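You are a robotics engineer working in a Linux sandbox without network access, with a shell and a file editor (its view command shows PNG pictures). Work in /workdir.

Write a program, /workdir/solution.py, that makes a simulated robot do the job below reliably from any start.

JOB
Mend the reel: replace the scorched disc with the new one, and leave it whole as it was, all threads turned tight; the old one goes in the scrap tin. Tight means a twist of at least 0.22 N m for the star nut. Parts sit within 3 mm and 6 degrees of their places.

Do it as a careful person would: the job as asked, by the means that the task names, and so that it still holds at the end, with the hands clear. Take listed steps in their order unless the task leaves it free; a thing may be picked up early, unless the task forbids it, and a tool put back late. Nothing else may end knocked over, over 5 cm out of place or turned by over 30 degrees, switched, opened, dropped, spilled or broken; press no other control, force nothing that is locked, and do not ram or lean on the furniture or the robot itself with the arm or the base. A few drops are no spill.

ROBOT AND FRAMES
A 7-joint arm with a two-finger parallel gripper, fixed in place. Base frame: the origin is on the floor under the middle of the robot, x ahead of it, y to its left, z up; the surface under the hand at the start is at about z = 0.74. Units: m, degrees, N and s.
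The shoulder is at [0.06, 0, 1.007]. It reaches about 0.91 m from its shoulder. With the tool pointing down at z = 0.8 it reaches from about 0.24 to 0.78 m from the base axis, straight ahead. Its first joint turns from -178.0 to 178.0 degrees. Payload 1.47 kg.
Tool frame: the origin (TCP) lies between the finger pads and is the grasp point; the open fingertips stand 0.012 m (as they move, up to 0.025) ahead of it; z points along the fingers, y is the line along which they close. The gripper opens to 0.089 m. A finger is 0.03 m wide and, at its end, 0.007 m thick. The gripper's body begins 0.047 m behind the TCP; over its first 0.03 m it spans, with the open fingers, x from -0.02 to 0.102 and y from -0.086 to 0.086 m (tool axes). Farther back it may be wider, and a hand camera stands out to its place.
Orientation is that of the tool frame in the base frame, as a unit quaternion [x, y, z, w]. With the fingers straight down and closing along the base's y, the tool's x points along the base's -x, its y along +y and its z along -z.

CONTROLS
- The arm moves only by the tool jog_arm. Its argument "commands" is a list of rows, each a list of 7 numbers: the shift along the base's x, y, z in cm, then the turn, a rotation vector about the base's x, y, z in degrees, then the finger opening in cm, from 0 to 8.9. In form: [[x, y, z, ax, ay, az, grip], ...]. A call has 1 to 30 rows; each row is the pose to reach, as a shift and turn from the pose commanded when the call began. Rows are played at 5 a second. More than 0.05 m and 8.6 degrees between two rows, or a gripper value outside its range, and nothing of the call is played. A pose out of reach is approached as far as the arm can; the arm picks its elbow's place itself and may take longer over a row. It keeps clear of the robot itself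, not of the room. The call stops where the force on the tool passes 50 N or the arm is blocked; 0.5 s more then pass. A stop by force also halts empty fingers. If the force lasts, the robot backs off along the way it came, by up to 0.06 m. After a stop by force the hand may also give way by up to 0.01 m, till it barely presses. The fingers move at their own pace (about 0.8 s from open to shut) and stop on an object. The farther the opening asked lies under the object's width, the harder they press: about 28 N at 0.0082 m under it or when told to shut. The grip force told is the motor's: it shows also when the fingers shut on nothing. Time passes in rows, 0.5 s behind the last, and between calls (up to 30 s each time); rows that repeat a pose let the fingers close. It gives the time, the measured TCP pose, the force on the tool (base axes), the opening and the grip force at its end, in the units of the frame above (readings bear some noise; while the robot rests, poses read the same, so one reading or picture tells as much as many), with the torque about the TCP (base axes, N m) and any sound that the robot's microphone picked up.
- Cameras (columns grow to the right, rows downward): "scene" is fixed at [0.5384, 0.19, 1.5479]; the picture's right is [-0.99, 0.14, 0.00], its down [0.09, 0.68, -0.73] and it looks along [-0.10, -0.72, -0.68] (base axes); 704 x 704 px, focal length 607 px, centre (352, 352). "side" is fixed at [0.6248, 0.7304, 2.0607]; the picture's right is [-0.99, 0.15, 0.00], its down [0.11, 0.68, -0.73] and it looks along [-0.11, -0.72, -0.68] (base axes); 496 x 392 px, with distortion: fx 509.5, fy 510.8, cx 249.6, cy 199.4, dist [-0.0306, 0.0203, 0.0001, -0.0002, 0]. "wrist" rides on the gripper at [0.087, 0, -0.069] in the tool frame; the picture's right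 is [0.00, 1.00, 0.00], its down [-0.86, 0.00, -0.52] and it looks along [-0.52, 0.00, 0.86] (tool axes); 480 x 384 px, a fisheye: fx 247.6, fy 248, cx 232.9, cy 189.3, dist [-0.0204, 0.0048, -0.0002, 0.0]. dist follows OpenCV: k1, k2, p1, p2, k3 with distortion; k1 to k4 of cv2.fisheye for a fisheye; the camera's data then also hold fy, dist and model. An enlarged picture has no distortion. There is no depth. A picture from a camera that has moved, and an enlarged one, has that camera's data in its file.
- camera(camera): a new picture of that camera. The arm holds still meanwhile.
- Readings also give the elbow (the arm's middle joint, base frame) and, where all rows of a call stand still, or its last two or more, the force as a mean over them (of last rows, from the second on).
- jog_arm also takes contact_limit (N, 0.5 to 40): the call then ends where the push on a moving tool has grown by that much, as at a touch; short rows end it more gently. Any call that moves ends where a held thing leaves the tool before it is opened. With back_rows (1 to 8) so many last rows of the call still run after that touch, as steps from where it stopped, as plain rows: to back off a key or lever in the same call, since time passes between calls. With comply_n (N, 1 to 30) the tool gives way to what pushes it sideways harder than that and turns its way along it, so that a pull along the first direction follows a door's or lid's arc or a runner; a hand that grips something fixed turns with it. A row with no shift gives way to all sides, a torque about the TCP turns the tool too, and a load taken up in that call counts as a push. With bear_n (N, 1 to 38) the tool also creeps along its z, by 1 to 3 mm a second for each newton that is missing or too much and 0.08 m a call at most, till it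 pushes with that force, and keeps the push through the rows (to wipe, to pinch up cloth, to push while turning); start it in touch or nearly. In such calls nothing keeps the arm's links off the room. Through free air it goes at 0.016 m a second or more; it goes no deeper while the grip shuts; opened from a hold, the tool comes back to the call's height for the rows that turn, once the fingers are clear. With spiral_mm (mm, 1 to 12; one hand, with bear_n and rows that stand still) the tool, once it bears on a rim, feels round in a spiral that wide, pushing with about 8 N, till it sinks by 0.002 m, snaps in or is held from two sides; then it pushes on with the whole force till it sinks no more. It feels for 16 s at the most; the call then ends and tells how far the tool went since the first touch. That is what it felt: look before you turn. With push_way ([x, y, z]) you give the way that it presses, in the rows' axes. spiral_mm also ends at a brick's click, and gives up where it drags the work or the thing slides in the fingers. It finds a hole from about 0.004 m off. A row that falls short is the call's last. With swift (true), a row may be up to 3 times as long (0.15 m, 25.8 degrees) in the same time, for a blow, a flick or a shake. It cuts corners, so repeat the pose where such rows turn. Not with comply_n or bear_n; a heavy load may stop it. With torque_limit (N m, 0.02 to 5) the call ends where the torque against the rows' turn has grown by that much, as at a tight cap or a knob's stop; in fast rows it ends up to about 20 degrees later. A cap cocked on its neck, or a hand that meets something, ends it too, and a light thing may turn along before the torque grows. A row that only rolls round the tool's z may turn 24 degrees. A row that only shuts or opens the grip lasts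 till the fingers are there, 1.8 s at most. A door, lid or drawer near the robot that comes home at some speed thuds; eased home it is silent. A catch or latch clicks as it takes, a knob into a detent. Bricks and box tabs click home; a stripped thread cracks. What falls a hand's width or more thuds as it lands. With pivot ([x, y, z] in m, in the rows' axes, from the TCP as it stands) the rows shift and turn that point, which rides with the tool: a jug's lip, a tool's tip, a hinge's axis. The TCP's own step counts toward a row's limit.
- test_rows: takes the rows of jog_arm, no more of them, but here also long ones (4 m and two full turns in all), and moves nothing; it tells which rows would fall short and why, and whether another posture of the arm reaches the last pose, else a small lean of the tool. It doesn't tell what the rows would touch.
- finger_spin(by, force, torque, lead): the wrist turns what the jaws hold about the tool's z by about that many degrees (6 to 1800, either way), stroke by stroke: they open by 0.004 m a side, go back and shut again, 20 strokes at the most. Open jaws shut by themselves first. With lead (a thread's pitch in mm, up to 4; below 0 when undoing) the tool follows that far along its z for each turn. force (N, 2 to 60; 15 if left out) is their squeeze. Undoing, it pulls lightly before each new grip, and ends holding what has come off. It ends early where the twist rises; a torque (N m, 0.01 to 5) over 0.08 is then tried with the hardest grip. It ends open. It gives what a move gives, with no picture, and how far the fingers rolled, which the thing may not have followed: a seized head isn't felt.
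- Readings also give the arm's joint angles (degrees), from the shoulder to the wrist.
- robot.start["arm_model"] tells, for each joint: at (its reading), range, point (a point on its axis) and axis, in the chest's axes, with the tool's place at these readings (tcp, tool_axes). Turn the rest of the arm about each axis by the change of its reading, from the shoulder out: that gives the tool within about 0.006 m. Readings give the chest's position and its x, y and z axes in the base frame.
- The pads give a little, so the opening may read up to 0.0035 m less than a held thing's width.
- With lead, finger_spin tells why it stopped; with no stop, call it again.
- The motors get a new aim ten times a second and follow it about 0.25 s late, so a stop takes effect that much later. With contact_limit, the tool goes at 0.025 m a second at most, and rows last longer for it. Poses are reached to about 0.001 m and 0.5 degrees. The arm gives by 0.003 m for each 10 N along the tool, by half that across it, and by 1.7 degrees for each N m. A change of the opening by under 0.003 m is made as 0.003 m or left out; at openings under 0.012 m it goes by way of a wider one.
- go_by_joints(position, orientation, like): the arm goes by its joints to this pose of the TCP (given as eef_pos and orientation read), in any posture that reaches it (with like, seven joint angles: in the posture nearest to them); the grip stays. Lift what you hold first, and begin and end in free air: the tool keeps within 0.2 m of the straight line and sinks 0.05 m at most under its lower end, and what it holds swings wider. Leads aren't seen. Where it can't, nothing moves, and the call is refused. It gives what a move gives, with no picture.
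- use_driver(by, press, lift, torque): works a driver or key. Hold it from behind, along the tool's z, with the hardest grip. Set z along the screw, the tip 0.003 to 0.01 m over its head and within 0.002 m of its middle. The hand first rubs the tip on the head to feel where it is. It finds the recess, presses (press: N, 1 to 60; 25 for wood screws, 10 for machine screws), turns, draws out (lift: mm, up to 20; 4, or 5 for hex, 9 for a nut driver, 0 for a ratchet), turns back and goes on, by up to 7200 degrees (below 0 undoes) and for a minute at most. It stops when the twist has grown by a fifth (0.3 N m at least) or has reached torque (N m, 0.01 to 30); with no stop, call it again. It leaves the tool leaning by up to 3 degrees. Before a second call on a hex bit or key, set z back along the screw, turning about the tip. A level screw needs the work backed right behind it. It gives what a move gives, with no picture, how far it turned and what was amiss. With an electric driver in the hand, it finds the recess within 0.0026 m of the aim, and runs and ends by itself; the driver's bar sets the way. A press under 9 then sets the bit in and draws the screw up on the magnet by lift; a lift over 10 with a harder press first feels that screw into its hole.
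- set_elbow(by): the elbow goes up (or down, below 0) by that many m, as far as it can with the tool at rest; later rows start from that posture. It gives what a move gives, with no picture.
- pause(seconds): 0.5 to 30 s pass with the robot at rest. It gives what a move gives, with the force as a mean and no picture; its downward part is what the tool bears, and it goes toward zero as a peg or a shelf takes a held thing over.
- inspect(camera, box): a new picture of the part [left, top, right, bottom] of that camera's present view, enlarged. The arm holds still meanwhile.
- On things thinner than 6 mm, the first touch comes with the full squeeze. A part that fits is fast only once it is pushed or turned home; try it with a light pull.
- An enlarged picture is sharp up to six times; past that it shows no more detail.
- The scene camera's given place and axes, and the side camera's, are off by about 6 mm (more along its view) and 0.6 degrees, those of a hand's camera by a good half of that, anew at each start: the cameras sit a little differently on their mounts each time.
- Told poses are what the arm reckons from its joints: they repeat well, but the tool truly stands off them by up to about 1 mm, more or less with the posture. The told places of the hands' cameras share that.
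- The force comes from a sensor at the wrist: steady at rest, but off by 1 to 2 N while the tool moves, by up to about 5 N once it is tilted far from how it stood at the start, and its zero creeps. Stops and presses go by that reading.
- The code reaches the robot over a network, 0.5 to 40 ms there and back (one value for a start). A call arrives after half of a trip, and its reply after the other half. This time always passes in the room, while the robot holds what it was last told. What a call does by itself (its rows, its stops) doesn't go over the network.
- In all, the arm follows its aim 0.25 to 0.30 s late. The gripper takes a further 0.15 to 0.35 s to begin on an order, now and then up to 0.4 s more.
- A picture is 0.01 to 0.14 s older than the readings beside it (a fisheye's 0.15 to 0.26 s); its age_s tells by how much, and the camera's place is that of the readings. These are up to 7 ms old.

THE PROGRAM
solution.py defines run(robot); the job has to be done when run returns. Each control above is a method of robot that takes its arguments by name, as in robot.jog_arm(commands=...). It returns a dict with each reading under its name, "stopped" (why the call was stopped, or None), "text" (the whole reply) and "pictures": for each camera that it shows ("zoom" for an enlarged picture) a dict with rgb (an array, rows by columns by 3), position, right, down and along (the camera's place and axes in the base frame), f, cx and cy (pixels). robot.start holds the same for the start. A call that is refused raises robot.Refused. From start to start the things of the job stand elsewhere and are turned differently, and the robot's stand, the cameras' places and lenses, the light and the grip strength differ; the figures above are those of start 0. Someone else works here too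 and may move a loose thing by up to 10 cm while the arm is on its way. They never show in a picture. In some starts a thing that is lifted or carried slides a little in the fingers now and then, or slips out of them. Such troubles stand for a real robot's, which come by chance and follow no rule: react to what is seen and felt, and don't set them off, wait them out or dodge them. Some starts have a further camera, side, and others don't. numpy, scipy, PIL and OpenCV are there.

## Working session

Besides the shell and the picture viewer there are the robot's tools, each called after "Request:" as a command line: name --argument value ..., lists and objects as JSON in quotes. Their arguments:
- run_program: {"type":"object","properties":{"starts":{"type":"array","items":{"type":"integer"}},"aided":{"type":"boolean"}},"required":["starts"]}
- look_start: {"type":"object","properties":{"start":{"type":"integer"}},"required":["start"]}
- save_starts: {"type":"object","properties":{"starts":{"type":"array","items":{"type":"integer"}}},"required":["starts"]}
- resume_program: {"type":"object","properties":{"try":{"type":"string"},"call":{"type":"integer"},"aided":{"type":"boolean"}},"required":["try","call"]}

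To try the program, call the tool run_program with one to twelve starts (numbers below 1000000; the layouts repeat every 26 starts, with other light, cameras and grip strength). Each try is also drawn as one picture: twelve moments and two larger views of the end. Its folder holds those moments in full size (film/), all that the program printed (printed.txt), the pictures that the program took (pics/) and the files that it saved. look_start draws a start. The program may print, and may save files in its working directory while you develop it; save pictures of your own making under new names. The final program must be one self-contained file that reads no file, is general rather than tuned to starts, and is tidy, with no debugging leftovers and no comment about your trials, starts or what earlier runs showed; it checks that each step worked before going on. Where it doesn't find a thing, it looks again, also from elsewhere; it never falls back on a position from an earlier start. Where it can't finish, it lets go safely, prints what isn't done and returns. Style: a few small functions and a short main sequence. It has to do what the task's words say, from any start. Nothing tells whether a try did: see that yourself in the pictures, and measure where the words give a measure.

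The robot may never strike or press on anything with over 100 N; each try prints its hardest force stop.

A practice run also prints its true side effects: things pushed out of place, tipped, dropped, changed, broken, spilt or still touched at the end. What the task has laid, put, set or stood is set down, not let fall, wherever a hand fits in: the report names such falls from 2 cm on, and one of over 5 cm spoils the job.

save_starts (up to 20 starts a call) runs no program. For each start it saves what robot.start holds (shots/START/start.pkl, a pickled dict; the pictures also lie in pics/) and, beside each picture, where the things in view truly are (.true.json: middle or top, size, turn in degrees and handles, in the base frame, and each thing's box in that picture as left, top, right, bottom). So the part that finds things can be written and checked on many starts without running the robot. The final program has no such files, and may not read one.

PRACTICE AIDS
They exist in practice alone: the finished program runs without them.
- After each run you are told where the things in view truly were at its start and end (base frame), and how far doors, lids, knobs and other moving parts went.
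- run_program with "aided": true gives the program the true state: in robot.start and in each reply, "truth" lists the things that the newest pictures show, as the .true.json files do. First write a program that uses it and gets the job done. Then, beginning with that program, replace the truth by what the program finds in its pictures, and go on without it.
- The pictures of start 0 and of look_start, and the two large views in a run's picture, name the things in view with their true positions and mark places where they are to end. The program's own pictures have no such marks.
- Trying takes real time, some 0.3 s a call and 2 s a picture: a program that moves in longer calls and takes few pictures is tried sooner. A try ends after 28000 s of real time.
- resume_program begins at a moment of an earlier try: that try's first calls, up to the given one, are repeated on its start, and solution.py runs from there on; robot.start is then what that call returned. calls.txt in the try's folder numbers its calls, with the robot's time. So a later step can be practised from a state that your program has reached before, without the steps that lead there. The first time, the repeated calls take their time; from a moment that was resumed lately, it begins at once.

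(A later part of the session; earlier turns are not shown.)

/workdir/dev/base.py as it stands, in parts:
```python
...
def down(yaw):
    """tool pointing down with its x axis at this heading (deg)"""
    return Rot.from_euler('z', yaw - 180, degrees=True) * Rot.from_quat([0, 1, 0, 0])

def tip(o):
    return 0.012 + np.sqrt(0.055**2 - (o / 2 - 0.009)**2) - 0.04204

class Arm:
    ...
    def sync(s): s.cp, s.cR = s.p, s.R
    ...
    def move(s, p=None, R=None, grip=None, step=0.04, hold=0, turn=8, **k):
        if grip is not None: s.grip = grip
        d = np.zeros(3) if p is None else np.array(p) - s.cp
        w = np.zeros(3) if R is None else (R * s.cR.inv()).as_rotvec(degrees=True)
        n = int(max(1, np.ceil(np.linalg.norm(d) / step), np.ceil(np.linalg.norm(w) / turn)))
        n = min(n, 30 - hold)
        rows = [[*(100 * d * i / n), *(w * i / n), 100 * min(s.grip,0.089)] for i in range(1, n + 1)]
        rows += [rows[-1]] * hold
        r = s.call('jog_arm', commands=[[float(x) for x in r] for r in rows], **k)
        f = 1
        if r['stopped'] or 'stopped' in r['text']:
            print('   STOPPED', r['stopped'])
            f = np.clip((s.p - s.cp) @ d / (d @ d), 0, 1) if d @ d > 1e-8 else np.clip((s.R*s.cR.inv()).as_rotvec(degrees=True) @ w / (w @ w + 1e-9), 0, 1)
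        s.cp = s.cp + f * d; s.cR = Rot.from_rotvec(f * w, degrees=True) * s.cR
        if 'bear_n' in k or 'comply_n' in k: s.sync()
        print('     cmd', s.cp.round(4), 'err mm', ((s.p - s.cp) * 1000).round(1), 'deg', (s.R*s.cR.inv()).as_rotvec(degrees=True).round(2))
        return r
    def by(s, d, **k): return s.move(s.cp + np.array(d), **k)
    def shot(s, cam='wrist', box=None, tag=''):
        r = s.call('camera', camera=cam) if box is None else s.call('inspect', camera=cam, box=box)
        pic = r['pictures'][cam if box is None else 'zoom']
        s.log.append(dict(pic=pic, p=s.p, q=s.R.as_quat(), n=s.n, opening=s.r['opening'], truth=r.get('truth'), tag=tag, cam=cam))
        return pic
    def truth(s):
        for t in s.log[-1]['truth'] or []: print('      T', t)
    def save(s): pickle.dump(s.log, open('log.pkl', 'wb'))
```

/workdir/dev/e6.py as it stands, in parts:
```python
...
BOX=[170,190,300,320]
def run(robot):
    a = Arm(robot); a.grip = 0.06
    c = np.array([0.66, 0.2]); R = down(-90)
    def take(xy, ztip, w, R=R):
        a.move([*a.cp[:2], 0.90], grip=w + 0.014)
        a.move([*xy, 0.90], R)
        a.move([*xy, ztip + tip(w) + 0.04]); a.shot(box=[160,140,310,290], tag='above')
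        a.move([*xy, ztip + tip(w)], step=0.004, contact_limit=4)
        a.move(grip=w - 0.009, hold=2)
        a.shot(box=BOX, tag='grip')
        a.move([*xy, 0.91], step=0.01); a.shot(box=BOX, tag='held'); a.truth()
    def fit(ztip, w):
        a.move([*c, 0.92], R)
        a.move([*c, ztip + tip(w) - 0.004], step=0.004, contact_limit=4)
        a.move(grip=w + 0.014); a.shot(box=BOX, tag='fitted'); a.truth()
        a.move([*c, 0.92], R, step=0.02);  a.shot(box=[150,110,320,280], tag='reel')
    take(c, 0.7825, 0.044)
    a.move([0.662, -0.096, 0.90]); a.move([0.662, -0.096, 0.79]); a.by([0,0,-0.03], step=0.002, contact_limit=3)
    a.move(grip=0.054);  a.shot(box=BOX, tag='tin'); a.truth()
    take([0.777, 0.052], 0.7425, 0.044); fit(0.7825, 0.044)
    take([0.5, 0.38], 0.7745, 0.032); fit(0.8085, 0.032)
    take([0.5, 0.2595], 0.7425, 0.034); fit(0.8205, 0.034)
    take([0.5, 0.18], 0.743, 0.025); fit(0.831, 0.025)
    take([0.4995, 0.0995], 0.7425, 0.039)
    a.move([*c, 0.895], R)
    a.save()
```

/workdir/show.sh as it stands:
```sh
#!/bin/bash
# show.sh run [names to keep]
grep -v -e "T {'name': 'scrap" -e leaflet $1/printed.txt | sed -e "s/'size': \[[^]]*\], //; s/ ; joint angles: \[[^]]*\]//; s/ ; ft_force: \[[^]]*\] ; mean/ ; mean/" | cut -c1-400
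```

Request:
resume_program --try "008_start2" --call 89 --aided true

```text
start 2: the program ran to its end; ended at 424 s after 84 calls; force stops 0; side effects: rl nut is still touched; picture: runs/009_start2/film.png
truly, at the start (base frame, m): new disc middle [0.777, 0.052, 0.745], turned -147.0 degrees; reel spool middle [0.66, 0.2, 0.802], turned -90.0 degrees; thrust collar middle [0.66, 0.2, 0.823], turned -90.0 degrees; spring pack middle [0.66, 0.2, 0.834], turned -90.0 degrees; star nut middle [0.66, 0.2, 0.849], turned -90.0 degrees; scrap top [0.662, -0.096, 0.744], turned -85.0 degrees
truly, at the end (base frame, m): brass ratchet middle [0.66, 0.2, 0.776], turned -90.0 degrees; new disc middle [0.772, 0.052, 0.745], turned -147.0 degrees; reel spool middle [0.493, 0.38, 0.768], turned -90.0 degrees; thrust collar middle [0.497, 0.261, 0.745], turned -90.0 degrees; spring pack middle [0.493, 0.18, 0.747], turned -91.0 degrees; star nut middle [0.651, 0.204, 0.873], turned -86.0 degrees; scorched disc middle [0.662, -0.096, 0.749], turned -90.0 degrees; scrap top [0.662, -0.096, 0.744], turned -85.0 degrees; scrap tin middle [0.662, -0.096, 0.751], turned -85.0 degrees; leaflet middle [0.978, 0.226, 0.873], turned -79.0 degrees
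 {'contact_limit': 4} | yaw -90.1 t: 417.8 ; eef_pos: [0.4927, 0.0919, 0.7709] ; ft_force: [-0.3, -0.3, 0.1] ; torque: [0.05, -0.05, -0.01] ; opening: 0.0527 ; grasp_force: 0.0 ; joint angles: [19.3, 15.2, -7.0, 135.1, 3.9, 29.3, 99.2] ; stopped in row 11: the force on the tool changed by as much as was asked; ONLINE
   STOPPED stopped in row 11: the force on the tool changed by as much as was asked; the commanded pose now lies on the row's line, as far along as the tool got
     cmd [0.4995 0.0995 0.7709] err mm [-6.8 -7.6  0. ] deg [ 0.16 -0.49 -0.08]
80 jog_arm {} | yaw -90.1 t: 419.3 ; eef_pos: [0.4913, 0.0917, 0.7709] ; ft_force: [-0.3, 0.0, 0.3] ; mean force: [-0.31, -0.12, 0.27] ; torque: [0.0, -0.02, -0.01] ; opening: 0.0387 ; grasp_force: 22.9 ; joint angles: [19.3, 15.1, -7.0, 135.4, 3.9, 29.2, 99.2]
     cmd [0.4995 0.0995 0.7709] err mm [-8.2 -7.8  0. ] deg [ 0.16 -0.49 -0.08]
82 jog_arm {} | yaw -90.1 t: 422.7 ; eef_pos: [0.4917, 0.0919, 0.9101] ; ft_force: [-0.4, -0.2, -0.8] ; torque: [0.02, -0.06, -0.01] ; opening: 0.0387 ; grasp_force: 23.0 ; joint angles: [19.7, -1.5, -7.7, 128.6, -0.2, 52.8, 102.3]
     cmd [0.4995 0.0995 0.91  ] err mm [-7.8 -7.6  0.1] deg [ 0.08 -0.08 -0.08]
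      T {'name': 'new disc', 'centre': [0.772, 0.052, 0.745], 'size': [0.044, 0.044, 0.01], 'yaw': -147.0, 'tilt': 0, 'foot_top_z': [0.74, 0.75]}
      T {'name': 'reel spool', 'centre': [0.493, 0.38, 0.768], 'size': [0.11, 0.11, 0.056], 'yaw': -90.0, 'tilt': 0, 'foot_top_z': [0.74, 0.796]}
      T {'name': 'thrust collar', 'centre': [0.497, 0.261, 0.745], 'size': [0.034, 0.032, 0.01], 'yaw': -90.0, 'tilt': 0, 'foot_top_z': [0.74, 0.75]}
      T {'name': 'spring pack', 'centre': [0.493, 0.18, 0.747], 'size': [0.025, 0.024, 0.014], 'yaw': -91.0, 'tilt': 0, 'foot_top_z': [0.74, 0.753]}
      T {'name': 'star nut', 'centre': [0.491, 0.104, 0.887], 'size': [0.044, 0.039, 0.016], 'yaw': -86.0, 'tilt': 1, 'foot_top_z': [0.879, 0.896]}
      T {'name': 'scrap', 'top': [0.662, -0.096, 0.744], 'size': [0.124, 0.094], 'yaw': -85.0}
      T {'name': 'scrap tin', 'centre': [0.662, -0.096, 0.751], 'size': [0.13, 0.1, 0.022], 'yaw': -85.0, 'tilt': 0, 'foot_top_z': [0.74, 0.762]}
84 jog_arm {} | yaw -90.1 t: 424.3 ; eef_pos: [0.652, 0.1927, 0.8958] ; ft_force: [-0.4, -0.3, -0.1] ; torque: [0.03, -0.07, -0.01] ; opening: 0.0387 ; grasp_force: 23.3 ; joint angles: [21.7, 33.3, -4.8, 82.9, 3.0, 63.8, 106.4]
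     cmd [0.66  0.2   0.895] err mm [-8.  -7.3  0.8] deg [ 0.08 -0.08 -0.08]
```

```bash
cd /workdir; R=runs/009_start2; ./show.sh $R | grep -v -e "T {" | cut -c1-300 | head -60
```

```text
1 jog_arm {} | yaw -89.8 t: 306.9 ; eef_pos: [0.6599, 0.2001, 0.8999] ; ft_force: [0.3, 0.2, 0.2] ; torque: [-0.04, 0.05, -0.01] ; opening: 0.0575 ; grasp_force: 0.1
     cmd [0.6602 0.1991 0.9   ] err mm [-0.3  1.  -0.1] deg [0. 0. 0.]
2 jog_arm {} | yaw -90.3 t: 307.7 ; eef_pos: [0.6594, 0.2008, 0.9007] ; ft_force: [0.1, -0.2, 0.2] ; torque: [0.03, 0.02, -0.01] ; opening: 0.0575 ; grasp_force: 0.1
     cmd [0.66 0.2  0.9 ] err mm [-0.6  0.8  0.7] deg [ 0.16 -0.32 -0.32]
3 jog_arm {} | yaw -90.3 t: 308.7 ; eef_pos: [0.6602, 0.201, 0.8469] ; ft_force: [0.1, -0.2, 0.6] ; torque: [0.02, 0.01, 0.0] ; opening: 0.0575 ; grasp_force: 0.1
     cmd [0.66   0.2    0.8459] err mm [0.2 1.  1. ] deg [ 0.16 -0.32 -0.32]
5 jog_arm {'contact_limit': 4} | yaw -90.3 t: 311.8 ; eef_pos: [0.6599, 0.2009, 0.8081] ; ft_force: [-0.2, 0.0, 0.4] ; torque: [-0.02, -0.03, -0.01] ; opening: 0.0575 ; grasp_force: 0.0 ; stopped in row 11: the force on the tool changed by as much as was asked; ONLINE
   STOPPED stopped in row 11: the force on the tool changed by as much as was asked; the commanded pose now lies on the row's line, as far along as the tool got
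     cmd [0.66   0.2    0.8081] err mm [-0.1  0.9  0. ] deg [ 0.16 -0.32 -0.32]
6 jog_arm {} | yaw -90.3 t: 313.8 ; eef_pos: [0.66, 0.2009, 0.8081] ; mean force: [-0.15, 0.05, 0.44] ; torque: [-0.03, -0.03, -0.01] ; opening: 0.044 ; grasp_force: 23.8
     cmd [0.66   0.2    0.8081] err mm [0.  0.9 0. ] deg [ 0.16 -0.32 -0.32]
8 jog_arm {} | yaw -90.3 t: 316.6 ; eef_pos: [0.6599, 0.2009, 0.9098] ; ft_force: [0.0, -0.3, -0.1] ; torque: [0.03, -0.01, -0.02] ; opening: 0.044 ; grasp_force: 23.5
     cmd [0.66 0.2  0.91] err mm [-0.1  0.9 -0.2] deg [ 0.16 -0.32 -0.32]
10 jog_arm {} | yaw -90.3 t: 318.9 ; eef_pos: [0.6616, -0.0955, 0.9003] ; ft_force: [-0.1, -0.2, -0.1] ; torque: [0.02, -0.03, 0.0] ; opening: 0.044 ; grasp_force: 23.8
     cmd [ 0.662 -0.096  0.9  ] err mm [-0.4  0.5  0.3] deg [ 0.08 -0.24 -0.32]
11 jog_arm {} | yaw -90.4 t: 320.1 ; eef_pos: [0.6615, -0.0954, 0.7905] ; ft_force: [-0.1, -0.1, 0.7] ; torque: [0.0, -0.03, -0.01] ; opening: 0.044 ; grasp_force: 23.5
     cmd [ 0.662 -0.096  0.79 ] err mm [-0.5  0.6  0.5] deg [ 0.08 -0.4  -0.4 ]
12 jog_arm {'contact_limit': 3} | yaw -90.3 t: 323.2 ; eef_pos: [0.662, -0.0951, 0.7712] ; ft_force: [-0.2, -0.5, 1.4] ; torque: [0.05, -0.01, -0.02] ; opening: 0.044 ; grasp_force: 23.8 ; stopped in row 13: the force on the tool changed by as much as was asked; ONLINE
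   STOPPED stopped in row 13: the force on the tool changed by as much as was asked; the commanded pose now lies on the row's line, as far along as the tool got
     cmd [ 0.662  -0.096   0.7712] err mm [0.  0.9 0. ] deg [ 0.16 -0.32 -0.32]
13 jog_arm {} | yaw -90.3 t: 324.6 ; eef_pos: [0.662, -0.095, 0.7711] ; mean force: [-0.03, -0.49, 0.93] ; torque: [0.06, -0.01, -0.02] ; opening: 0.054 ; grasp_force: 0.1
     cmd [ 0.662  -0.096   0.7712] err mm [ 0.   1.  -0.1] deg [ 0.16 -0.32 -0.32]
15 jog_arm {} | yaw -90.3 t: 326.1 ; eef_pos: [0.6615, -0.0954, 0.9003] ; ft_force: [-0.2, -0.4, 0.4] ; torque: [0.04, -0.04, -0.02] ; opening: 0.058 ; grasp_force: 0.0
     cmd [ 0.662 -0.096  0.9  ] err mm [-0.5  0.6  0.3] deg [ 0.08 -0.41 -0.32]
16 jog_arm {} | yaw -90.4 t: 327.8 ; eef_pos: [0.7697, 0.0447, 0.8993] ; ft_force: [-0.1, -0.2, -0.2] ; torque: [0.01, -0.02, -0.01] ; opening: 0.058 ; grasp_force: 0.1 ; out of reach, approached as far as the arm can: row 5 (row 5: the arm is stretched; short by 0.012 m and 0.0 degrees)
     cmd [0.777 0.052 0.9  ] err mm [-7.3 -7.3 -0.7] deg [ 0.08 -0.24 -0.4 ]
17 jog_arm {} | yaw -90.3 t: 329.1 ; eef_pos: [0.7692, 0.0443, 0.8053] ; ft_force: [-0.1, -0.2, 0.1] ; torque: [0.01, -0.02, -0.01] ; opening: 0.058 ; grasp_force: 0.0
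     cmd [0.777  0.052  0.8059] err mm [-7.8 -7.7 -0.6] deg [ 0.16 -0.16 -0.32]
19 jog_arm {'contact_limit': 4} | yaw -90.3 t: 332.2 ; eef_pos: [0.7706, 0.0444, 0.771] ; ft_force: [-0.5, 0.1, 1.2] ; torque: [0.05, -0.11, 0.0] ; opening: 0.058 ; grasp_force: 0.2 ; stopped in row 11: the force on the tool changed by as much as was asked; ONLINE
   STOPPED stopped in row 11: the force on the tool changed by as much as was asked; the commanded pose now lies on the row's line, as far along as the tool got
     cmd [0.777 0.052 0.771] err mm [-6.4 -7.6  0. ] deg [ 0.24 -0.41 -0.32]
20 jog_arm {} | yaw -90.3 t: 333.8 ; eef_pos: [0.7709, 0.0439, 0.775] ; mean force: [0.73, -0.4, 3.72] ; torque: [0.05, -0.16, -0.01] ; opening: 0.0355 ; grasp_force: 1.2
     cmd [0.777 0.052 0.771] err mm [-6.1 -8.1  4. ] deg [ 0.16 -0.81 -0.32]
22 jog_arm {} | yaw -90.3 t: 337.3 ; eef_pos: [0.7679, 0.0436, 0.9092] ; ft_force: [-0.4, -0.4, -0.4] ; torque: [0.05, -0.06, -0.01] ; opening: 0.0352 ; grasp_force: 0.1
     cmd [0.777 0.052 0.91 ] err mm [-9.1 -8.4 -0.8] deg [ 0.24 -0.41 -0.32]
24 jog_arm {} | yaw -90.0 t: 339.9 ; eef_pos: [0.6528, 0.1921, 0.9191] ; ft_force: [-0.3, 0.0, -0.1] ; torque: [0.0, -0.05, -0.01] ; opening: 0.0352 ; grasp_force: 0.0
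     cmd [0.66 0.2  0.92] err mm [-7.2 -7.9 -0.9] deg [ 0.16  0.   -0.  ]
25 jog_arm {'contact_limit': 4} | yaw -90.0 t: 346.5 ; eef_pos: [0.6528, 0.1918, 0.808] ; ft_force: [-0.8, -0.5, 1.6] ; torque: [0.04, -0.04, -0.01] ; opening: 0.0352 ; grasp_force: 0.0 ; stopped in row 30: the force on the tool changed by as much as was asked; ONLINE
   STOPPED stopped in row 30: the force on the tool changed by as much as was asked; the commanded pose now lies on the row's line, as far along as the tool got
     cmd [0.66  0.2   0.808] err mm [-7.2 -8.2  0. ] deg [ 0.24 -0.08 -0.  ]
26 jog_arm {} | yaw -90.0 t: 348.5 ; eef_pos: [0.6527, 0.1918, 0.808] ; mean force: [-0.04, -0.34, 0.94] ; torque: [0.03, 0.01, -0.01] ; opening: 0.058 ; grasp_force: 0.0
     cmd [0.66  0.2   0.808] err mm [-7.3 -8.2  0. ] deg [ 0.24 -0.08 -0.  ]
28 jog_arm {} | yaw -90.0 t: 350.3 ; eef_pos: [0.6518, 0.1923, 0.9198] ; ft_force: [0.2, 0.2, 0.1] ; torque: [-0.03, 0.02, -0.01] ; opening: 0.058 ; grasp_force: 0.1
     cmd [0.66 0.2  0.92] err mm [-8.2 -7.7 -0.2] deg [ 0.24 -0.08 -0.  ]
30 jog_arm {} | yaw -90.0 t: 351.6 ; eef_pos: [0.6518, 0.1923, 0.9] ; ft_force: [-0.3, -0.1, 0.3] ; torque: [0.02, -0.04, -0.01] ; opening: 0.046 ; grasp_force: 0.0
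     cmd [0.66 0.2  0.9 ] err mm [-8.2 -7.7  0. ] deg [ 0.24 -0.08 -0.  ]
31 jog_arm {} | yaw -90.2 t: 353.6 ; eef_pos: [0.4927, 0.3714, 0.9005] ; ft_force: [0.0, -0.5, 0.0] ; torque: [0.06, -0.01, -0.01] ; opening: 0.046 ; grasp_force: 0.0
     cmd [0.5  0.38 0.9 ] err mm [-7.3 -8.6  0.5] deg [ 0.24 -0.24 -0.16]
32 jog_arm {} | yaw -90.0 t: 354.5 ; eef_pos: [0.4924, 0.3722, 0.8385] ; ft_force: [-0.7, 0.2, 0.5] ; torque: [-0.03, -0.1, -0.01] ; opening: 0.046 ; grasp_force: 0.1
     cmd [0.5   0.38  0.839] err mm [-7.6 -7.8 -0.5] deg [ 0.24 -0.08 -0.  ]
34 jog_arm {'contact_limit': 4} | yaw -90.0 t: 357.3 ; eef_pos: [0.4929, 0.3722, 0.8065] ; ft_force: [-0.2, -0.3, 0.1] ; torque: [0.05, -0.03, -0.01] ; opening: 0.046 ; grasp_force: 0.1 ; stopped in row 11: the force on the tool changed by as much as was asked; ONLINE
   STOPPED stopped in row 11: the force on the tool changed by as much as was asked; the commanded pose now lies on the row's line, as far along as the tool got
     cmd [0.5    0.38   0.8065] err mm [-7.1 -7.8  0. ] deg [ 0.24 -0.08 -0.  ]
35 jog_arm {} | yaw -90.0 t: 359.1 ; eef_pos: [0.4928, 0.3733, 0.8097] ; mean force: [-0.16, -0.36, 3.29] ; torque: [0.05, 0.02, -0.01] ; opening: 0.0232 ; grasp_force: 0.1
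     cmd [0.5    0.38   0.8065] err mm [-7.2 -6.7  3.2] deg [ 0.41 -0.24 -0.  ]
37 jog_arm {} | yaw -90.0 t: 361.9 ; eef_pos: [0.4921, 0.372, 0.9102] ; ft_force: [0.2, -0.4, -0.3] ; torque: [0.06, 0.03, -0.02] ; opening: 0.0232 ; grasp_force: 0.1
     cmd [0.5  0.38 0.91] err mm [-7.9 -8.   0.2] deg [ 0.24 -0.08 -0.  ]
39 jog_arm {} | yaw -90.0 t: 363.8 ; eef_pos: [0.6518, 0.1929, 0.9201] ; ft_force: [-0.4, -0.1, 0.4] ; torque: [0.02, -0.06, -0.01] ; opening: 0.0232 ; grasp_force: 0.1
     cmd [0.66 0.2  0.92] err mm [-8.2 -7.1  0.1] deg [ 0.32  0.   -0.  ]
40 jog_arm {'contact_limit': 4} | yaw -90.1 t: 367.8 ; eef_pos: [0.6534, 0.1921, 0.858] ; ft_force: [5.5, 0.3, -4.5] ; torque: [0.04, -0.09, -0.06] ; opening: 0.024 ; grasp_force: 2.2 ; stopped in row 17: the force on the tool changed by as much as was asked; ONLINE
```

```bash
cd /workdir; sed -n '100,106p' runs/009_start2/calls.txt; python3 - <<'EOF'
s=open('dev/base.py').read()
s=s.replace("if 'bear_n' in k or 'comply_n' in k: s.sync()","if 'bear_n' in k or 'comply_n' in k or 'out of reach' in r['text']: s.sync()")
open('dev/base.py','w').write(s)
s=open('dev/e6.py').read()
s=s.replace("""    take(c, 0.7825, 0.044)
    a.move([0.662, -0.096, 0.90]); a.move([0.662, -0.096, 0.79]); a.by([0,0,-0.03], step=0.002, contact_limit=3)
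    a.move(grip=0.054);  a.shot(box=BOX, tag='tin'); a.truth()
    take([0.777, 0.052], 0.7425, 0.044); fit(0.7825, 0.044)
""","""    a.cp = np.array([0.662,-0.096,0.7712]); a.cR = R
    a.by([0,0,0.05]); a.move([0.76,0.04,0.82]); a.move([0.777,0.052,0.81], grip=0.06); a.shot(box=[160,140,310,290], tag='above')
    a.move([0.777,0.052,0.7455+tip(0.044)], step=0.004, contact_limit=4); a.move(grip=0.035, hold=2); a.shot(box=BOX, tag='grip')
    a.by([0,0,0.02]); a.move([0.74,0.052,0.92]); a.shot(box=BOX, tag='held'); a.truth()
    fit(0.7865, 0.044)
""")
open('dev/e7.py','w').write(s)
EOF
cat dev/base.py dev/e7.py > solution.py
```

```text
100 320.1 s jog_arm
101 323.2 s jog_arm
102 324.6 s jog_arm
103 324.6 s inspect
104 326.1 s jog_arm
105 327.8 s jog_arm
106 329.1 s jog_arm
```

Request:
resume_program --try "009_start2" --call 103 --aided true

```text
start 2: the program ran to its end; ended at 429 s after 71 calls; force stops 0; side effects: rl nut is still touched; picture: runs/010_start2/film.png
truly, at the start (base frame, m): new disc middle [0.777, 0.052, 0.745], turned -147.0 degrees; reel spool middle [0.66, 0.2, 0.802], turned -90.0 degrees; thrust collar middle [0.66, 0.2, 0.823], turned -90.0 degrees; spring pack middle [0.66, 0.2, 0.834], turned -90.0 degrees; star nut middle [0.66, 0.2, 0.849], turned -90.0 degrees; scrap top [0.662, -0.096, 0.744], turned -85.0 degrees
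truly, at the end (base frame, m): brass ratchet middle [0.66, 0.2, 0.776], turned -90.0 degrees; new disc middle [0.66, 0.2, 0.786], turned -147.0 degrees; reel spool middle [0.66, 0.2, 0.802], turned -90.0 degrees; thrust collar middle [0.66, 0.2, 0.823], turned -90.0 degrees; spring pack middle [0.66, 0.2, 0.835], turned -90.0 degrees; star nut middle [0.66, 0.201, 0.877], turned -90.0 degrees; scorched disc middle [0.662, -0.096, 0.749], turned -90.0 degrees; scrap top [0.662, -0.096, 0.744], turned -85.0 degrees; leaflet middle [0.978, 0.226, 0.873], turned -79.0 degrees; scrap tin middle [0.662, -0.096, 0.751], turned -85.0 degrees
os: [0.4997, 0.1006, 0.7658] ; ft_force: [0.0, -0.3, -0.1] ; torque: [0.04, -0.01, -0.01] ; opening: 0.0532 ; grasp_force: 0.1 ; joint angles: [25.2, 17.6, -11.8, 132.9, 7.3, 29.8, 97.8]
     cmd [0.4995 0.0995 0.7664] err mm [ 0.2  1.1 -0.6] deg [ 0.08 -0.24 -0.16]
67 jog_arm {} | yaw -90.2 t: 424.0 ; eef_pos: [0.4997, 0.1006, 0.7659] ; ft_force: [-0.1, -0.3, 0.2] ; mean force: [-0.1, -0.3, 0.12] ; torque: [0.05, -0.02, -0.01] ; opening: 0.0387 ; grasp_force: 22.7 ; joint angles: [25.2, 17.6, -11.8, 132.9, 7.3, 29.8, 97.8]
     cmd [0.4995 0.0995 0.7664] err mm [ 0.2  1.1 -0.5] deg [ 0.08 -0.24 -0.16]
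69 jog_arm {} | yaw -90.2 t: 427.6 ; eef_pos: [0.4993, 0.1002, 0.9095] ; ft_force: [-0.2, -0.2, -0.4] ; torque: [0.02, -0.03, -0.01] ; opening: 0.0387 ; grasp_force: 22.6 ; joint angles: [26.3, 0.2, -13.5, 126.7, 0.1, 53.0, 103.0]
     cmd [0.4995 0.0995 0.91  ] err mm [-0.2  0.7 -0.5] deg [ 0.08 -0.24 -0.16]
      T {'name': 'brass ratchet', 'centre': [0.66, 0.2, 0.776], 'size': [0.051, 0.051, 0.009], 'yaw': -90.0, 'tilt': 0, 'foot_top_z': [0.772, 0.781]}
      T {'name': 'new disc', 'centre': [0.66, 0.2, 0.786], 'size': [0.044, 0.044, 0.01], 'yaw': -147.0, 'tilt': 0, 'foot_top_z': [0.781, 0.791]}
      T {'name': 'reel spool', 'centre': [0.66, 0.2, 0.802], 'size': [0.11, 0.11, 0.056], 'yaw': -90.0, 'tilt': 0, 'foot_top_z': [0.774, 0.83]}
      T {'name': 'thrust collar', 'centre': [0.66, 0.2, 0.823], 'size': [0.034, 0.032, 0.01], 'yaw': -90.0, 'tilt': 0, 'foot_top_z': [0.818, 0.828]}
      T {'name': 'spring pack', 'centre': [0.66, 0.2, 0.835], 'size': [0.025, 0.024, 0.014], 'yaw': -90.0, 'tilt': 0, 'foot_top_z': [0.828, 0.841]}
      T {'name': 'star nut', 'centre': [0.499, 0.1, 0.892], 'size': [0.044, 0.039, 0.016], 'yaw': -90.0, 'tilt': 0, 'foot_top_z': [0.884, 0.9]}
      T {'name': 'scorched disc', 'centre': [0.662, -0.096, 0.749], 'size': [0.044, 0.044, 0.01], 'yaw': -90.0, 'tilt': 0, 'foot_top_z': [0.744, 0.754]}
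      T {'name': 'scrap', 'top': [0.662, -0.096, 0.744], 'size': [0.124, 0.094], 'yaw': -85.0}
      T {'name': 'scrap tin', 'centre': [0.662, -0.096, 0.751], 'size': [0.13, 0.1, 0.022], 'yaw': -85.0, 'tilt': 0, 'foot_top_z': [0.74, 0.762]}
71 jog_arm {} | yaw -90.3 t: 429.2 ; eef_pos: [0.6602, 0.2012, 0.8945] ; ft_force: [-0.2, -0.1, -0.4] ; torque: [0.02, -0.04, 0.0] ; opening: 0.0387 ; grasp_force: 22.1 ; joint angles: [25.6, 36.0, -9.9, 79.2, 6.4, 65.3, 105.2]
     cmd [0.66  0.2   0.895] err mm [ 0.2  1.2 -0.5] deg [ 0.08 -0.08 -0.32]
```

```bash
cd /workdir; R=runs/010_start2; ./show.sh $R | grep -v -e "T {" -e STOPPED -e 'cmd \[' | grep -e contact_limit -e 'out of' | cut -c1-300; tail -1 $R/calls.txt; cat > dev/e8.py <<'EOF'
def Rz(d): return Rot.from_euler('z', d, degrees=True)
BOX=[170,190,300,320]
def run(robot):
    a = Arm(robot); a.grip = 0.03
    c = np.array([0.66, 0.2]); 
    a.move([*c, 0.895], down(0), turn=20); a.move([*c, 0.895], down(90), turn=20);a.move([*c, 0.895], down(150), turn=20)
    a.shot(box=BOX); a.truth()
    a.move([*c, 0.870], step=0.002, contact_limit=3)
    a.shot(box=BOX); a.truth()
    for k in range(12):
        for i in range(4):
            r = a.move(a.cp - [0,0,0.00125/6], Rz(-60)*a.cR, turn=12, torque_limit=0.15)
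            if r['stopped']: break
        a.shot(box=BOX); a.truth()
        if r['stopped']: break
        a.move(grip=0.052); a.move(None, Rz(120)*a.cR, turn=23); a.move(None, Rz(120)*a.cR, turn=23); a.move(grip=0.03, hold=1)
    a.save()
EOF
cat dev/base.py dev/e8.py > solution.py
```

```text
5 jog_arm {'contact_limit': 4} | yaw -90.3 t: 332.8 ; eef_pos: [0.777, 0.053, 0.769] ; ft_force: [-0.3, -0.1, 0.4] ; torque: [0.0, -0.05, -0.01] ; opening: 0.06 ; grasp_force: 0.1
12 jog_arm {'contact_limit': 4} | yaw -90.3 t: 346.3 ; eef_pos: [0.6598, 0.2011, 0.8097] ; ft_force: [-0.1, 0.1, 0.7] ; torque: [-0.01, -0.05, -0.02] ; opening: 0.0432 ; grasp_force: 27.6 ; stopped in row 29: the force on the tool changed by as much as was asked; ONLINE
21 jog_arm {'contact_limit': 4} | yaw -90.3 t: 357.4 ; eef_pos: [0.5, 0.381, 0.7993] ; ft_force: [-0.1, -0.2, 0.1] ; torque: [0.03, -0.02, -0.01] ; opening: 0.0465 ; grasp_force: 0.0
27 jog_arm {'contact_limit': 4} | yaw -90.2 t: 369.5 ; eef_pos: [0.6607, 0.2013, 0.8333] ; ft_force: [0.1, 0.0, -1.7] ; torque: [0.01, 0.0, -0.01] ; opening: 0.032 ; grasp_force: 23.1 ; stopped in row 23: the force on the tool changed by as much as was asked; ONLINE
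36 jog_arm {'contact_limit': 4} | yaw -90.2 t: 379.1 ; eef_pos: [0.5, 0.2605, 0.767] ; ft_force: [0.1, -0.1, 0.1] ; torque: [-0.01, 0.01, -0.01] ; opening: 0.0485 ; grasp_force: 0.2
42 jog_arm {'contact_limit': 4} | yaw -90.2 t: 391.4 ; eef_pos: [0.6603, 0.2005, 0.8451] ; ft_force: [0.6, -0.9, 0.4] ; torque: [-0.02, -0.05, 0.0] ; opening: 0.0325 ; grasp_force: 27.3 ; stopped in row 20: the force on the tool changed by as much as was asked; ONLINE
51 jog_arm {'contact_limit': 4} | yaw -90.2 t: 400.8 ; eef_pos: [0.5001, 0.1811, 0.7679] ; ft_force: [0.1, 0.3, 0.3] ; torque: [-0.04, 0.01, -0.01] ; opening: 0.0387 ; grasp_force: 0.0
57 jog_arm {'contact_limit': 4} | yaw -90.2 t: 412.7 ; eef_pos: [0.6601, 0.2009, 0.8557] ; ft_force: [-0.4, -0.4, 0.8] ; torque: [0.05, 0.0, -0.01] ; opening: 0.0235 ; grasp_force: 27.3 ; stopped in row 18: the force on the tool changed by as much as was asked; ONLINE
66 jog_arm {'contact_limit': 4} | yaw -90.2 t: 422.2 ; eef_pos: [0.4997, 0.1006, 0.7658] ; ft_force: [0.0, -0.3, -0.1] ; torque: [0.04, -0.01, -0.01] ; opening: 0.0532 ; grasp_force: 0.1
174 429.2 s jog_arm
```

Request:
resume_program --try "010_start2" --call 174 --aided true

```text
start 2: the program ran to its end; ended at 558 s after 89 calls; force stops 0; side effects: rl nut is still touched; picture: runs/011_start2/film.png
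truly, at the start (base frame, m): new disc middle [0.777, 0.052, 0.745], turned -147.0 degrees; reel spool middle [0.66, 0.2, 0.802], turned -90.0 degrees; thrust collar middle [0.66, 0.2, 0.823], turned -90.0 degrees; spring pack middle [0.66, 0.2, 0.834], turned -90.0 degrees; star nut middle [0.66, 0.2, 0.849], turned -90.0 degrees; scrap top [0.662, -0.096, 0.744], turned -85.0 degrees
truly, at the end (base frame, m): brass ratchet middle [0.66, 0.2, 0.776], turned -90.0 degrees; new disc middle [0.66, 0.2, 0.786], turned -147.0 degrees; reel spool middle [0.66, 0.2, 0.802], turned -90.0 degrees; thrust collar middle [0.66, 0.2, 0.823], turned -90.0 degrees; spring pack middle [0.66, 0.2, 0.834], turned -90.0 degrees; star nut middle [0.66, 0.2, 0.849], turned 138.0 degrees; scorched disc middle [0.662, -0.096, 0.749], turned -90.0 degrees; scrap top [0.662, -0.096, 0.744], turned -85.0 degrees; leaflet middle [0.978, 0.226, 0.873], turned -79.0 degrees; scrap tin middle [0.662, -0.096, 0.751], turned -85.0 degrees
: [0.03, -0.01, 0.0] ; opening: 0.052 ; grasp_force: 0.1 ; joint angles: [-2.5, 40.4, 29.2, 80.9, -20.8, 64.1, -120.2]
     cmd [0.66   0.2    0.8678] err mm [-0.2 -0.9  1. ] deg [-0.14 -0.08  0.2 ]
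87 jog_arm {} | yaw 150.2 t: 557.4 ; eef_pos: [0.6602, 0.2004, 0.8691] ; ft_force: [3.0, 2.1, -0.1] ; mean force: [1.68, 1.03, -0.22] ; torque: [0.04, 0.0, -0.01] ; opening: 0.0387 ; grasp_force: 22.5 ; joint angles: [-2.4, 40.4, 29.2, 80.8, -20.8, 64.0, -120.1]
     cmd [0.66   0.2    0.8678] err mm [0.2 0.4 1.3] deg [-0.06 -0.22  0.2 ]
88 jog_arm {'torque_limit': 0.15} | yaw 138.1 t: 558.4 ; eef_pos: [0.6602, 0.2005, 0.8691] ; ft_force: [-0.7, -0.4, 0.9] ; torque: [0.04, -0.11, -0.09] ; opening: 0.0387 ; grasp_force: 22.7 ; joint angles: [-0.9, 40.0, 27.0, 80.8, -19.1, 63.7, -108.9] ; stopped in row 2: the torque grew by the amount asked; the commanded pose is now the measured one
   STOPPED stopped in row 2: the torque grew by the amount asked; the commanded pose is now the measured one
     cmd [0.66   0.2    0.8678] err mm [0.2 0.5 1.3] deg [ -0.03  -0.11 -11.94]
      T {'name': 'brass ratchet', 'centre': [0.66, 0.2, 0.776], 'size': [0.051, 0.051, 0.009], 'yaw': -90.0, 'tilt': 0, 'foot_top_z': [0.772, 0.781]}
      T {'name': 'new disc', 'centre': [0.66, 0.2, 0.786], 'size': [0.044, 0.044, 0.01], 'yaw': -147.0, 'tilt': 0, 'foot_top_z': [0.781, 0.791]}
      T {'name': 'reel spool', 'centre': [0.66, 0.2, 0.802], 'size': [0.11, 0.11, 0.056], 'yaw': -90.0, 'tilt': 0, 'foot_top_z': [0.774, 0.83]}
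      T {'name': 'thrust collar', 'centre': [0.66, 0.2, 0.823], 'size': [0.034, 0.032, 0.01], 'yaw': -90.0, 'tilt': 0, 'foot_top_z': [0.818, 0.828]}
      T {'name': 'spring pack', 'centre': [0.66, 0.2, 0.834], 'size': [0.025, 0.024, 0.014], 'yaw': -90.0, 'tilt': 0, 'foot_top_z': [0.828, 0.841]}
      T {'name': 'star nut', 'centre': [0.66, 0.2, 0.849], 'size': [0.044, 0.039, 0.016], 'yaw': 138.0, 'tilt': 0, 'foot_top_z': [0.841, 0.857]}
      T {'name': 'scorched disc', 'centre': [0.662, -0.096, 0.749], 'size': [0.044, 0.044, 0.01], 'yaw': -90.0, 'tilt': 0, 'foot_top_z': [0.744, 0.754]}
      T {'name': 'scrap', 'top': [0.662, -0.096, 0.744], 'size': [0.124, 0.094], 'yaw': -85.0}
      T {'name': 'leaflet', 'centre': [0.978, 0.226, 0.873], 'size': [0.42, 0.193, 0.265], 'yaw': -79.0, 'tilt': 0, 'foot_top_z': [0.74, 1.005]}
      T {'name': 'scrap tin', 'centre': [0.662, -0.096, 0.751], 'size': [0.13, 0.1, 0.022], 'yaw': -85.0, 'tilt': 0, 'foot_top_z': [0.74, 0.762]}
```

```bash
cd /workdir; R=runs/011_start2; ./show.sh $R | grep -e "star nut" -e limit | cut -c1-230 | sed -e "s/jog_arm {'torque_limit': 0.15} | //; s/; opening.*grasp_force//"; tail -1 $R/calls.txt; cat > dev/e9.py <<'EOF'
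def Rz(d): return Rot.from_euler('z', d, degrees=True)
BOX=[170,190,300,320]
def run(robot):
    a = Arm(robot); a.grip = 0.0
    for i in range(30):
        r = a.move(None, Rz(-4)*a.cR, turn=2, hold=2)
        if i%3==0: a.shot(box=BOX); a.truth()
        if r['torque'][2] > 1.0 or r['torque'][2]<-1: break
    a.save()
EOF
cat dev/base.py dev/e9.py > solution.py
```

```text
      T {'name': 'star nut', 'centre': [0.66, 0.199, 0.876], 'yaw': 150.0, 'tilt': 0, 'foot_top_z': [0.868, 0.885]}
5 jog_arm {'contact_limit': 3} | yaw 150.1 t: 436.7 ; eef_pos: [0.6598, 0.2006, 0.8753] ; ft_force: [0.1, 0.1, 0.2] ; torque: [0.09, -0.03, 0.02] : 22.4 ; stopped in row 12: the force on the tool cha
      T {'name': 'star nut', 'centre': [0.66, 0.2, 0.857], 'yaw': 150.0, 'tilt': 0, 'foot_top_z': [0.849, 0.865]}
7 yaw 90.2 t: 438.3 ; eef_pos: [0.6605, 0.2011, 0.8751] ; ft_force: [2.5, 1.8, -0.8] ; torque: [-0.03, 0.01, 0.03] : 22.1
8 yaw 30.1 t: 439.8 ; eef_pos: [0.661, 0.2006, 0.8748] ; ft_force: [5.1, 2.5, -2.1] ; torque: [0.15, -0.1, 0.03] : 22.7
9 yaw -30.0 t: 441.4 ; eef_pos: [0.6611, 0.1997, 0.8746] ; ft_force: [3.3, 1.0, -1.1] ; torque: [0.06, -0.02, 0.04] : 21.8
10 yaw -90.0 t: 443.2 ; eef_pos: [0.6601, 0.1994, 0.8744] ; ft_force: [3.5, -0.3, -1.7] ; torque: [0.04, 0.03, 0.02] : 22.3
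      T {'name': 'star nut', 'centre': [0.66, 0.2, 0.856], 'yaw': -90.0, 'tilt': 0, 'foot_top_z': [0.848, 0.864]}
16 yaw 90.4 t: 451.2 ; eef_pos: [0.6605, 0.2004, 0.8751] ; ft_force: [3.0, 2.8, 0.1] ; torque: [-0.05, -0.02, 0.03] : 22.2
17 yaw 30.4 t: 453.0 ; eef_pos: [0.6606, 0.2003, 0.8748] ; ft_force: [2.3, 2.4, -0.1] ; torque: [-0.02, 0.04, 0.03] : 22.8
18 yaw -29.8 t: 454.5 ; eef_pos: [0.6605, 0.2001, 0.8746] ; ft_force: [2.3, 2.2, 0.2] ; torque: [-0.01, -0.01, 0.03] : 22.3
19 yaw -89.5 t: 456.3 ; eef_pos: [0.6604, 0.2001, 0.8741] ; ft_force: [2.3, 2.2, -0.2] ; torque: [0.01, 0.06, 0.03] : 22.2
      T {'name': 'star nut', 'centre': [0.66, 0.2, 0.855], 'yaw': 30.0, 'tilt': 0, 'foot_top_z': [0.847, 0.863]}
25 yaw 90.2 t: 464.1 ; eef_pos: [0.6606, 0.201, 0.8742] ; ft_force: [4.4, 3.7, 0.3] ; torque: [0.02, 0.09, 0.04] : 22.3
26 yaw 30.3 t: 465.7 ; eef_pos: [0.6613, 0.2007, 0.8742] ; ft_force: [4.2, 3.0, -0.4] ; torque: [0.19, -0.12, 0.02] : 22.5
27 yaw -30.0 t: 467.5 ; eef_pos: [0.6611, 0.1997, 0.8735] ; ft_force: [4.6, 2.0, -0.1] ; torque: [0.06, 0.07, 0.02] : 22.5
28 yaw -89.8 t: 469.1 ; eef_pos: [0.6602, 0.1993, 0.8733] ; ft_force: [2.8, 0.0, 0.1] ; torque: [0.01, 0.03, 0.04] : 22.9
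      T {'name': 'star nut', 'centre': [0.66, 0.2, 0.854], 'yaw': 150.0, 'tilt': 0, 'foot_top_z': [0.846, 0.862]}
34 yaw 90.4 t: 477.5 ; eef_pos: [0.6604, 0.201, 0.8729] ; ft_force: [4.2, 4.0, 0.0] ; torque: [0.14, -0.12, 0.03] : 22.6
35 yaw 30.3 t: 479.6 ; eef_pos: [0.6613, 0.2007, 0.8727] ; ft_force: [5.7, 3.3, 0.4] ; torque: [0.18, -0.08, 0.02] : 28.1
36 yaw -29.5 t: 481.4 ; eef_pos: [0.6612, 0.1998, 0.8727] ; ft_force: [3.9, 2.0, -0.1] ; torque: [0.05, -0.04, 0.01] : 27.4
37 yaw -89.8 t: 482.9 ; eef_pos: [0.6603, 0.1995, 0.8723] ; ft_force: [2.2, -0.1, 0.0] ; torque: [0.04, -0.01, -0.03] : 27.7
      T {'name': 'star nut', 'centre': [0.66, 0.2, 0.853], 'yaw': -90.0, 'tilt': 0, 'foot_top_z': [0.845, 0.861]}
43 yaw 90.2 t: 492.6 ; eef_pos: [0.6604, 0.2011, 0.8729] ; ft_force: [4.7, 2.9, -0.2] ; torque: [0.02, 0.05, 0.04] : 22.9
44 yaw 30.3 t: 494.1 ; eef_pos: [0.661, 0.2006, 0.8727] ; ft_force: [7.1, 2.6, 0.1] ; torque: [0.03, 0.07, 0.02] : 22.2
45 yaw -29.9 t: 495.9 ; eef_pos: [0.6611, 0.1997, 0.8723] ; ft_force: [3.7, 1.6, -0.2] ; torque: [-0.15, -0.19, 0.03] : 22.4
46 yaw -89.8 t: 497.5 ; eef_pos: [0.6605, 0.1995, 0.8721] ; ft_force: [2.2, 0.4, 0.1] ; torque: [-0.02, 0.01, 0.02] : 22.3
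      T {'name': 'star nut', 'centre': [0.66, 0.2, 0.853], 'yaw': 30.0, 'tilt': 0, 'foot_top_z': [0.844, 0.861]}
52 yaw 90.3 t: 505.6 ; eef_pos: [0.6606, 0.2009, 0.8721] ; ft_force: [3.5, 2.6, 0.0] ; torque: [0.03, -0.06, 0.02] : 23.0
53 yaw 30.3 t: 507.2 ; eef_pos: [0.6611, 0.2005, 0.8718] ; ft_force: [6.3, 2.9, 0.0] ; torque: [0.0, 0.0, 0.03] : 22.5
54 yaw -29.7 t: 509.1 ; eef_pos: [0.661, 0.1999, 0.8715] ; ft_force: [4.1, 1.2, 0.2] ; torque: [0.01, 0.11, 0.04] : 22.0
55 yaw -89.8 t: 510.6 ; eef_pos: [0.6604, 0.1996, 0.8712] ; ft_force: [2.7, 1.2, -0.1] ; torque: [0.03, -0.02, 0.04] : 22.3
      T {'name': 'star nut', 'centre': [0.66, 0.2, 0.852], 'yaw': 150.0, 'tilt': 0, 'foot_top_z': [0.844, 0.86]}
61 yaw 89.8 t: 519.3 ; eef_pos: [0.6605, 0.2003, 0.8714] ; ft_force: [1.8, 2.4, 0.2] ; torque: [-0.05, 0.03, 0.03] : 22.6
62 yaw 30.1 t: 520.8 ; eef_pos: [0.6605, 0.2002, 0.8712] ; ft_force: [0.9, 2.1, -0.2] ; torque: [-0.14, -0.3, 0.03] : 22.8
63 yaw -29.8 t: 522.6 ; eef_pos: [0.6604, 0.2002, 0.8709] ; ft_force: [1.5, 2.5, 0.2] ; torque: [0.0, -0.06, 0.03] : 22.6
64 yaw -89.9 t: 524.1 ; eef_pos: [0.6606, 0.2003, 0.8704] ; ft_force: [2.8, 3.1, 0.3] ; torque: [-0.06, 0.14, 0.02] : 22.7
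      T {'name': 'star nut', 'centre': [0.66, 0.2, 0.851], 'yaw': -90.0, 'tilt': 0, 'foot_top_z': [0.843, 0.859]}
70 yaw 89.8 t: 532.1 ; eef_pos: [0.6604, 0.2012, 0.8707] ; ft_force: [4.3, 4.4, 0.2] ; torque: [0.01, 0.04, 0.04] : 22.9
71 yaw 29.9 t: 533.7 ; eef_pos: [0.6611, 0.2005, 0.8702] ; ft_force: [4.9, 4.1, 0.2] ; torque: [-0.02, -0.39, 0.03] : 22.6
72 yaw -29.9 t: 535.4 ; eef_pos: [0.6611, 0.1998, 0.8703] ; ft_force: [5.3, 3.6, -0.2] ; torque: [-0.09, 0.15, 0.02] : 22.7
73 yaw -89.9 t: 537.0 ; eef_pos: [0.6602, 0.1994, 0.8696] ; ft_force: [1.7, 1.3, 0.9] ; torque: [0.06, 0.14, 0.02] : 22.9
      T {'name': 'star nut', 'centre': [0.66, 0.2, 0.85], 'yaw': 30.0, 'tilt': 0, 'foot_top_z': [0.842, 0.858]}
79 yaw 90.2 t: 545.5 ; eef_pos: [0.6605, 0.2006, 0.8696] ; ft_force: [1.7, 1.5, 0.0] ; torque: [0.06, -0.06, 0.02] : 27.4
80 yaw 30.4 t: 547.0 ; eef_pos: [0.6608, 0.2003, 0.8694] ; ft_force: [3.1, 1.7, 0.4] ; torque: [0.01, 0.2, -0.01] : 27.0
81 yaw -29.7 t: 548.8 ; eef_pos: [0.6607, 0.2, 0.8691] ; ft_force: [4.8, 2.1, -0.1] ; torque: [0.01, 0.02, 0.03] : 27.4
82 yaw -89.6 t: 550.4 ; eef_pos: [0.6604, 0.1998, 0.8689] ; ft_force: [2.9, 2.4, 0.1] ; torque: [-0.04, -0.12, 0.09] : 27.4
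      T {'name': 'star nut', 'centre': [0.66, 0.2, 0.849], 'yaw': 150.0, 'tilt': 0, 'foot_top_z': [0.841, 0.857]}
88 yaw 138.1 t: 558.4 ; eef_pos: [0.6602, 0.2005, 0.8691] ; ft_force: [-0.7, -0.4, 0.9] ; torque: [0.04, -0.11, -0.09] : 22.7 ; stopped in row 2: the torque grew by t
      T {'name': 'star nut', 'centre': [0.66, 0.2, 0.849], 'yaw': 138.0, 'tilt': 0, 'foot_top_z': [0.841, 0.857]}
263 558.4 s inspect
```

Request:
resume_program --try "011_start2" --call 263 --aided true

```text
start 2: the program ran to its end; ended at 603 s after 40 calls; force stops 0; side effects: rl nut is still touched; picture: runs/012_start2/film.png
truly, at the start (base frame, m): new disc middle [0.777, 0.052, 0.745], turned -147.0 degrees; reel spool middle [0.66, 0.2, 0.802], turned -90.0 degrees; thrust collar middle [0.66, 0.2, 0.823], turned -90.0 degrees; spring pack middle [0.66, 0.2, 0.834], turned -90.0 degrees; star nut middle [0.66, 0.2, 0.849], turned -90.0 degrees; scrap top [0.662, -0.096, 0.744], turned -85.0 degrees
truly, at the end (base frame, m): reel spool middle [0.66, 0.2, 0.802], turned -90.0 degrees; thrust collar middle [0.66, 0.2, 0.823], turned -90.0 degrees; spring pack middle [0.66, 0.2, 0.834], turned -91.0 degrees; star nut middle [0.66, 0.2, 0.849], turned 99.0 degrees; scorched disc middle [0.662, -0.096, 0.749], turned -90.0 degrees; scrap top [0.662, -0.096, 0.744], turned -85.0 degrees; leaflet middle [0.978, 0.226, 0.873], turned -79.0 degrees; scrap tin middle [0.662, -0.096, 0.751], turned -85.0 degrees
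-0.1] deg [0.   0.   0.86]
36 jog_arm {} | yaw 31.2 t: 597.9 ; eef_pos: [0.6608, 0.2005, 0.8683] ; ft_force: [0.9, -0.8, 0.2] ; mean force: [0.99, -1.23, 0.18] ; torque: [-0.15, -0.02, 0.62] ; opening: 0.0413 ; grasp_force: 28.1 ; joint angles: [12.8, 37.3, 7.8, 81.1, -5.3, 61.8, -9.7]
     cmd [0.6602 0.2005 0.8683] err mm [0.6 0.  0. ] deg [0.   0.   1.16]
37 jog_arm {} | yaw 27.3 t: 599.5 ; eef_pos: [0.6606, 0.2004, 0.8684] ; ft_force: [0.9, -0.9, 0.0] ; mean force: [0.96, -1.1, -0.04] ; torque: [0.04, -0.04, 0.65] ; opening: 0.042 ; grasp_force: 27.6 ; joint angles: [13.3, 37.2, 7.0, 81.3, -4.9, 61.7, -6.0]
     cmd [0.6602 0.2005 0.8683] err mm [ 0.4 -0.1  0.1] deg [-0.09 -0.14  1.24]
      T {'name': 'reel spool', 'centre': [0.66, 0.2, 0.802], 'size': [0.11, 0.11, 0.056], 'yaw': -90.0, 'tilt': 0, 'foot_top_z': [0.774, 0.83]}
      T {'name': 'thrust collar', 'centre': [0.66, 0.2, 0.823], 'size': [0.034, 0.032, 0.01], 'yaw': -90.0, 'tilt': 0, 'foot_top_z': [0.818, 0.828]}
      T {'name': 'spring pack', 'centre': [0.66, 0.2, 0.834], 'size': [0.025, 0.024, 0.014], 'yaw': -91.0, 'tilt': 0, 'foot_top_z': [0.828, 0.841]}
      T {'name': 'star nut', 'centre': [0.66, 0.2, 0.849], 'size': [0.044, 0.039, 0.016], 'yaw': 100.0, 'tilt': 0, 'foot_top_z': [0.841, 0.857]}
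      T {'name': 'scorched disc', 'centre': [0.662, -0.096, 0.749], 'size': [0.044, 0.044, 0.01], 'yaw': -90.0, 'tilt': 0, 'foot_top_z': [0.744, 0.754]}
      T {'name': 'scrap', 'top': [0.662, -0.096, 0.744], 'size': [0.124, 0.094], 'yaw': -85.0}
      T {'name': 'leaflet', 'centre': [0.978, 0.226, 0.873], 'size': [0.42, 0.193, 0.265], 'yaw': -79.0, 'tilt': 0, 'foot_top_z': [0.74, 1.005]}
      T {'name': 'scrap tin', 'centre': [0.662, -0.096, 0.751], 'size': [0.13, 0.1, 0.022], 'yaw': -85.0, 'tilt': 0, 'foot_top_z': [0.74, 0.762]}
39 jog_arm {} | yaw 22.8 t: 601.6 ; eef_pos: [0.6605, 0.2003, 0.8677] ; ft_force: [0.0, -0.4, -1.1] ; mean force: [0.47, -0.6, -0.65] ; torque: [-0.13, -0.03, 0.52] ; opening: 0.0428 ; grasp_force: 28.1 ; joint angles: [13.8, 37.3, 6.3, 81.2, -4.3, 61.8, -2.1]
     cmd [0.6602 0.2005 0.8683] err mm [ 0.3 -0.2 -0.6] deg [0.   0.   0.79]
40 jog_arm {} | yaw 18.9 t: 603.0 ; eef_pos: [0.6602, 0.2001, 0.8674] ; ft_force: [-0.4, -0.8, -3.8] ; mean force: [0.11, -0.76, -3.57] ; torque: [-0.1, -0.07, 0.38] ; opening: 0.0432 ; grasp_force: 28.2 ; joint angles: [14.3, 37.3, 5.6, 81.1, -3.7, 61.9, 1.6]
     cmd [0.6602 0.2005 0.8683] err mm [ 0.  -0.4 -0.9] deg [0.08 0.24 0.83]
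```

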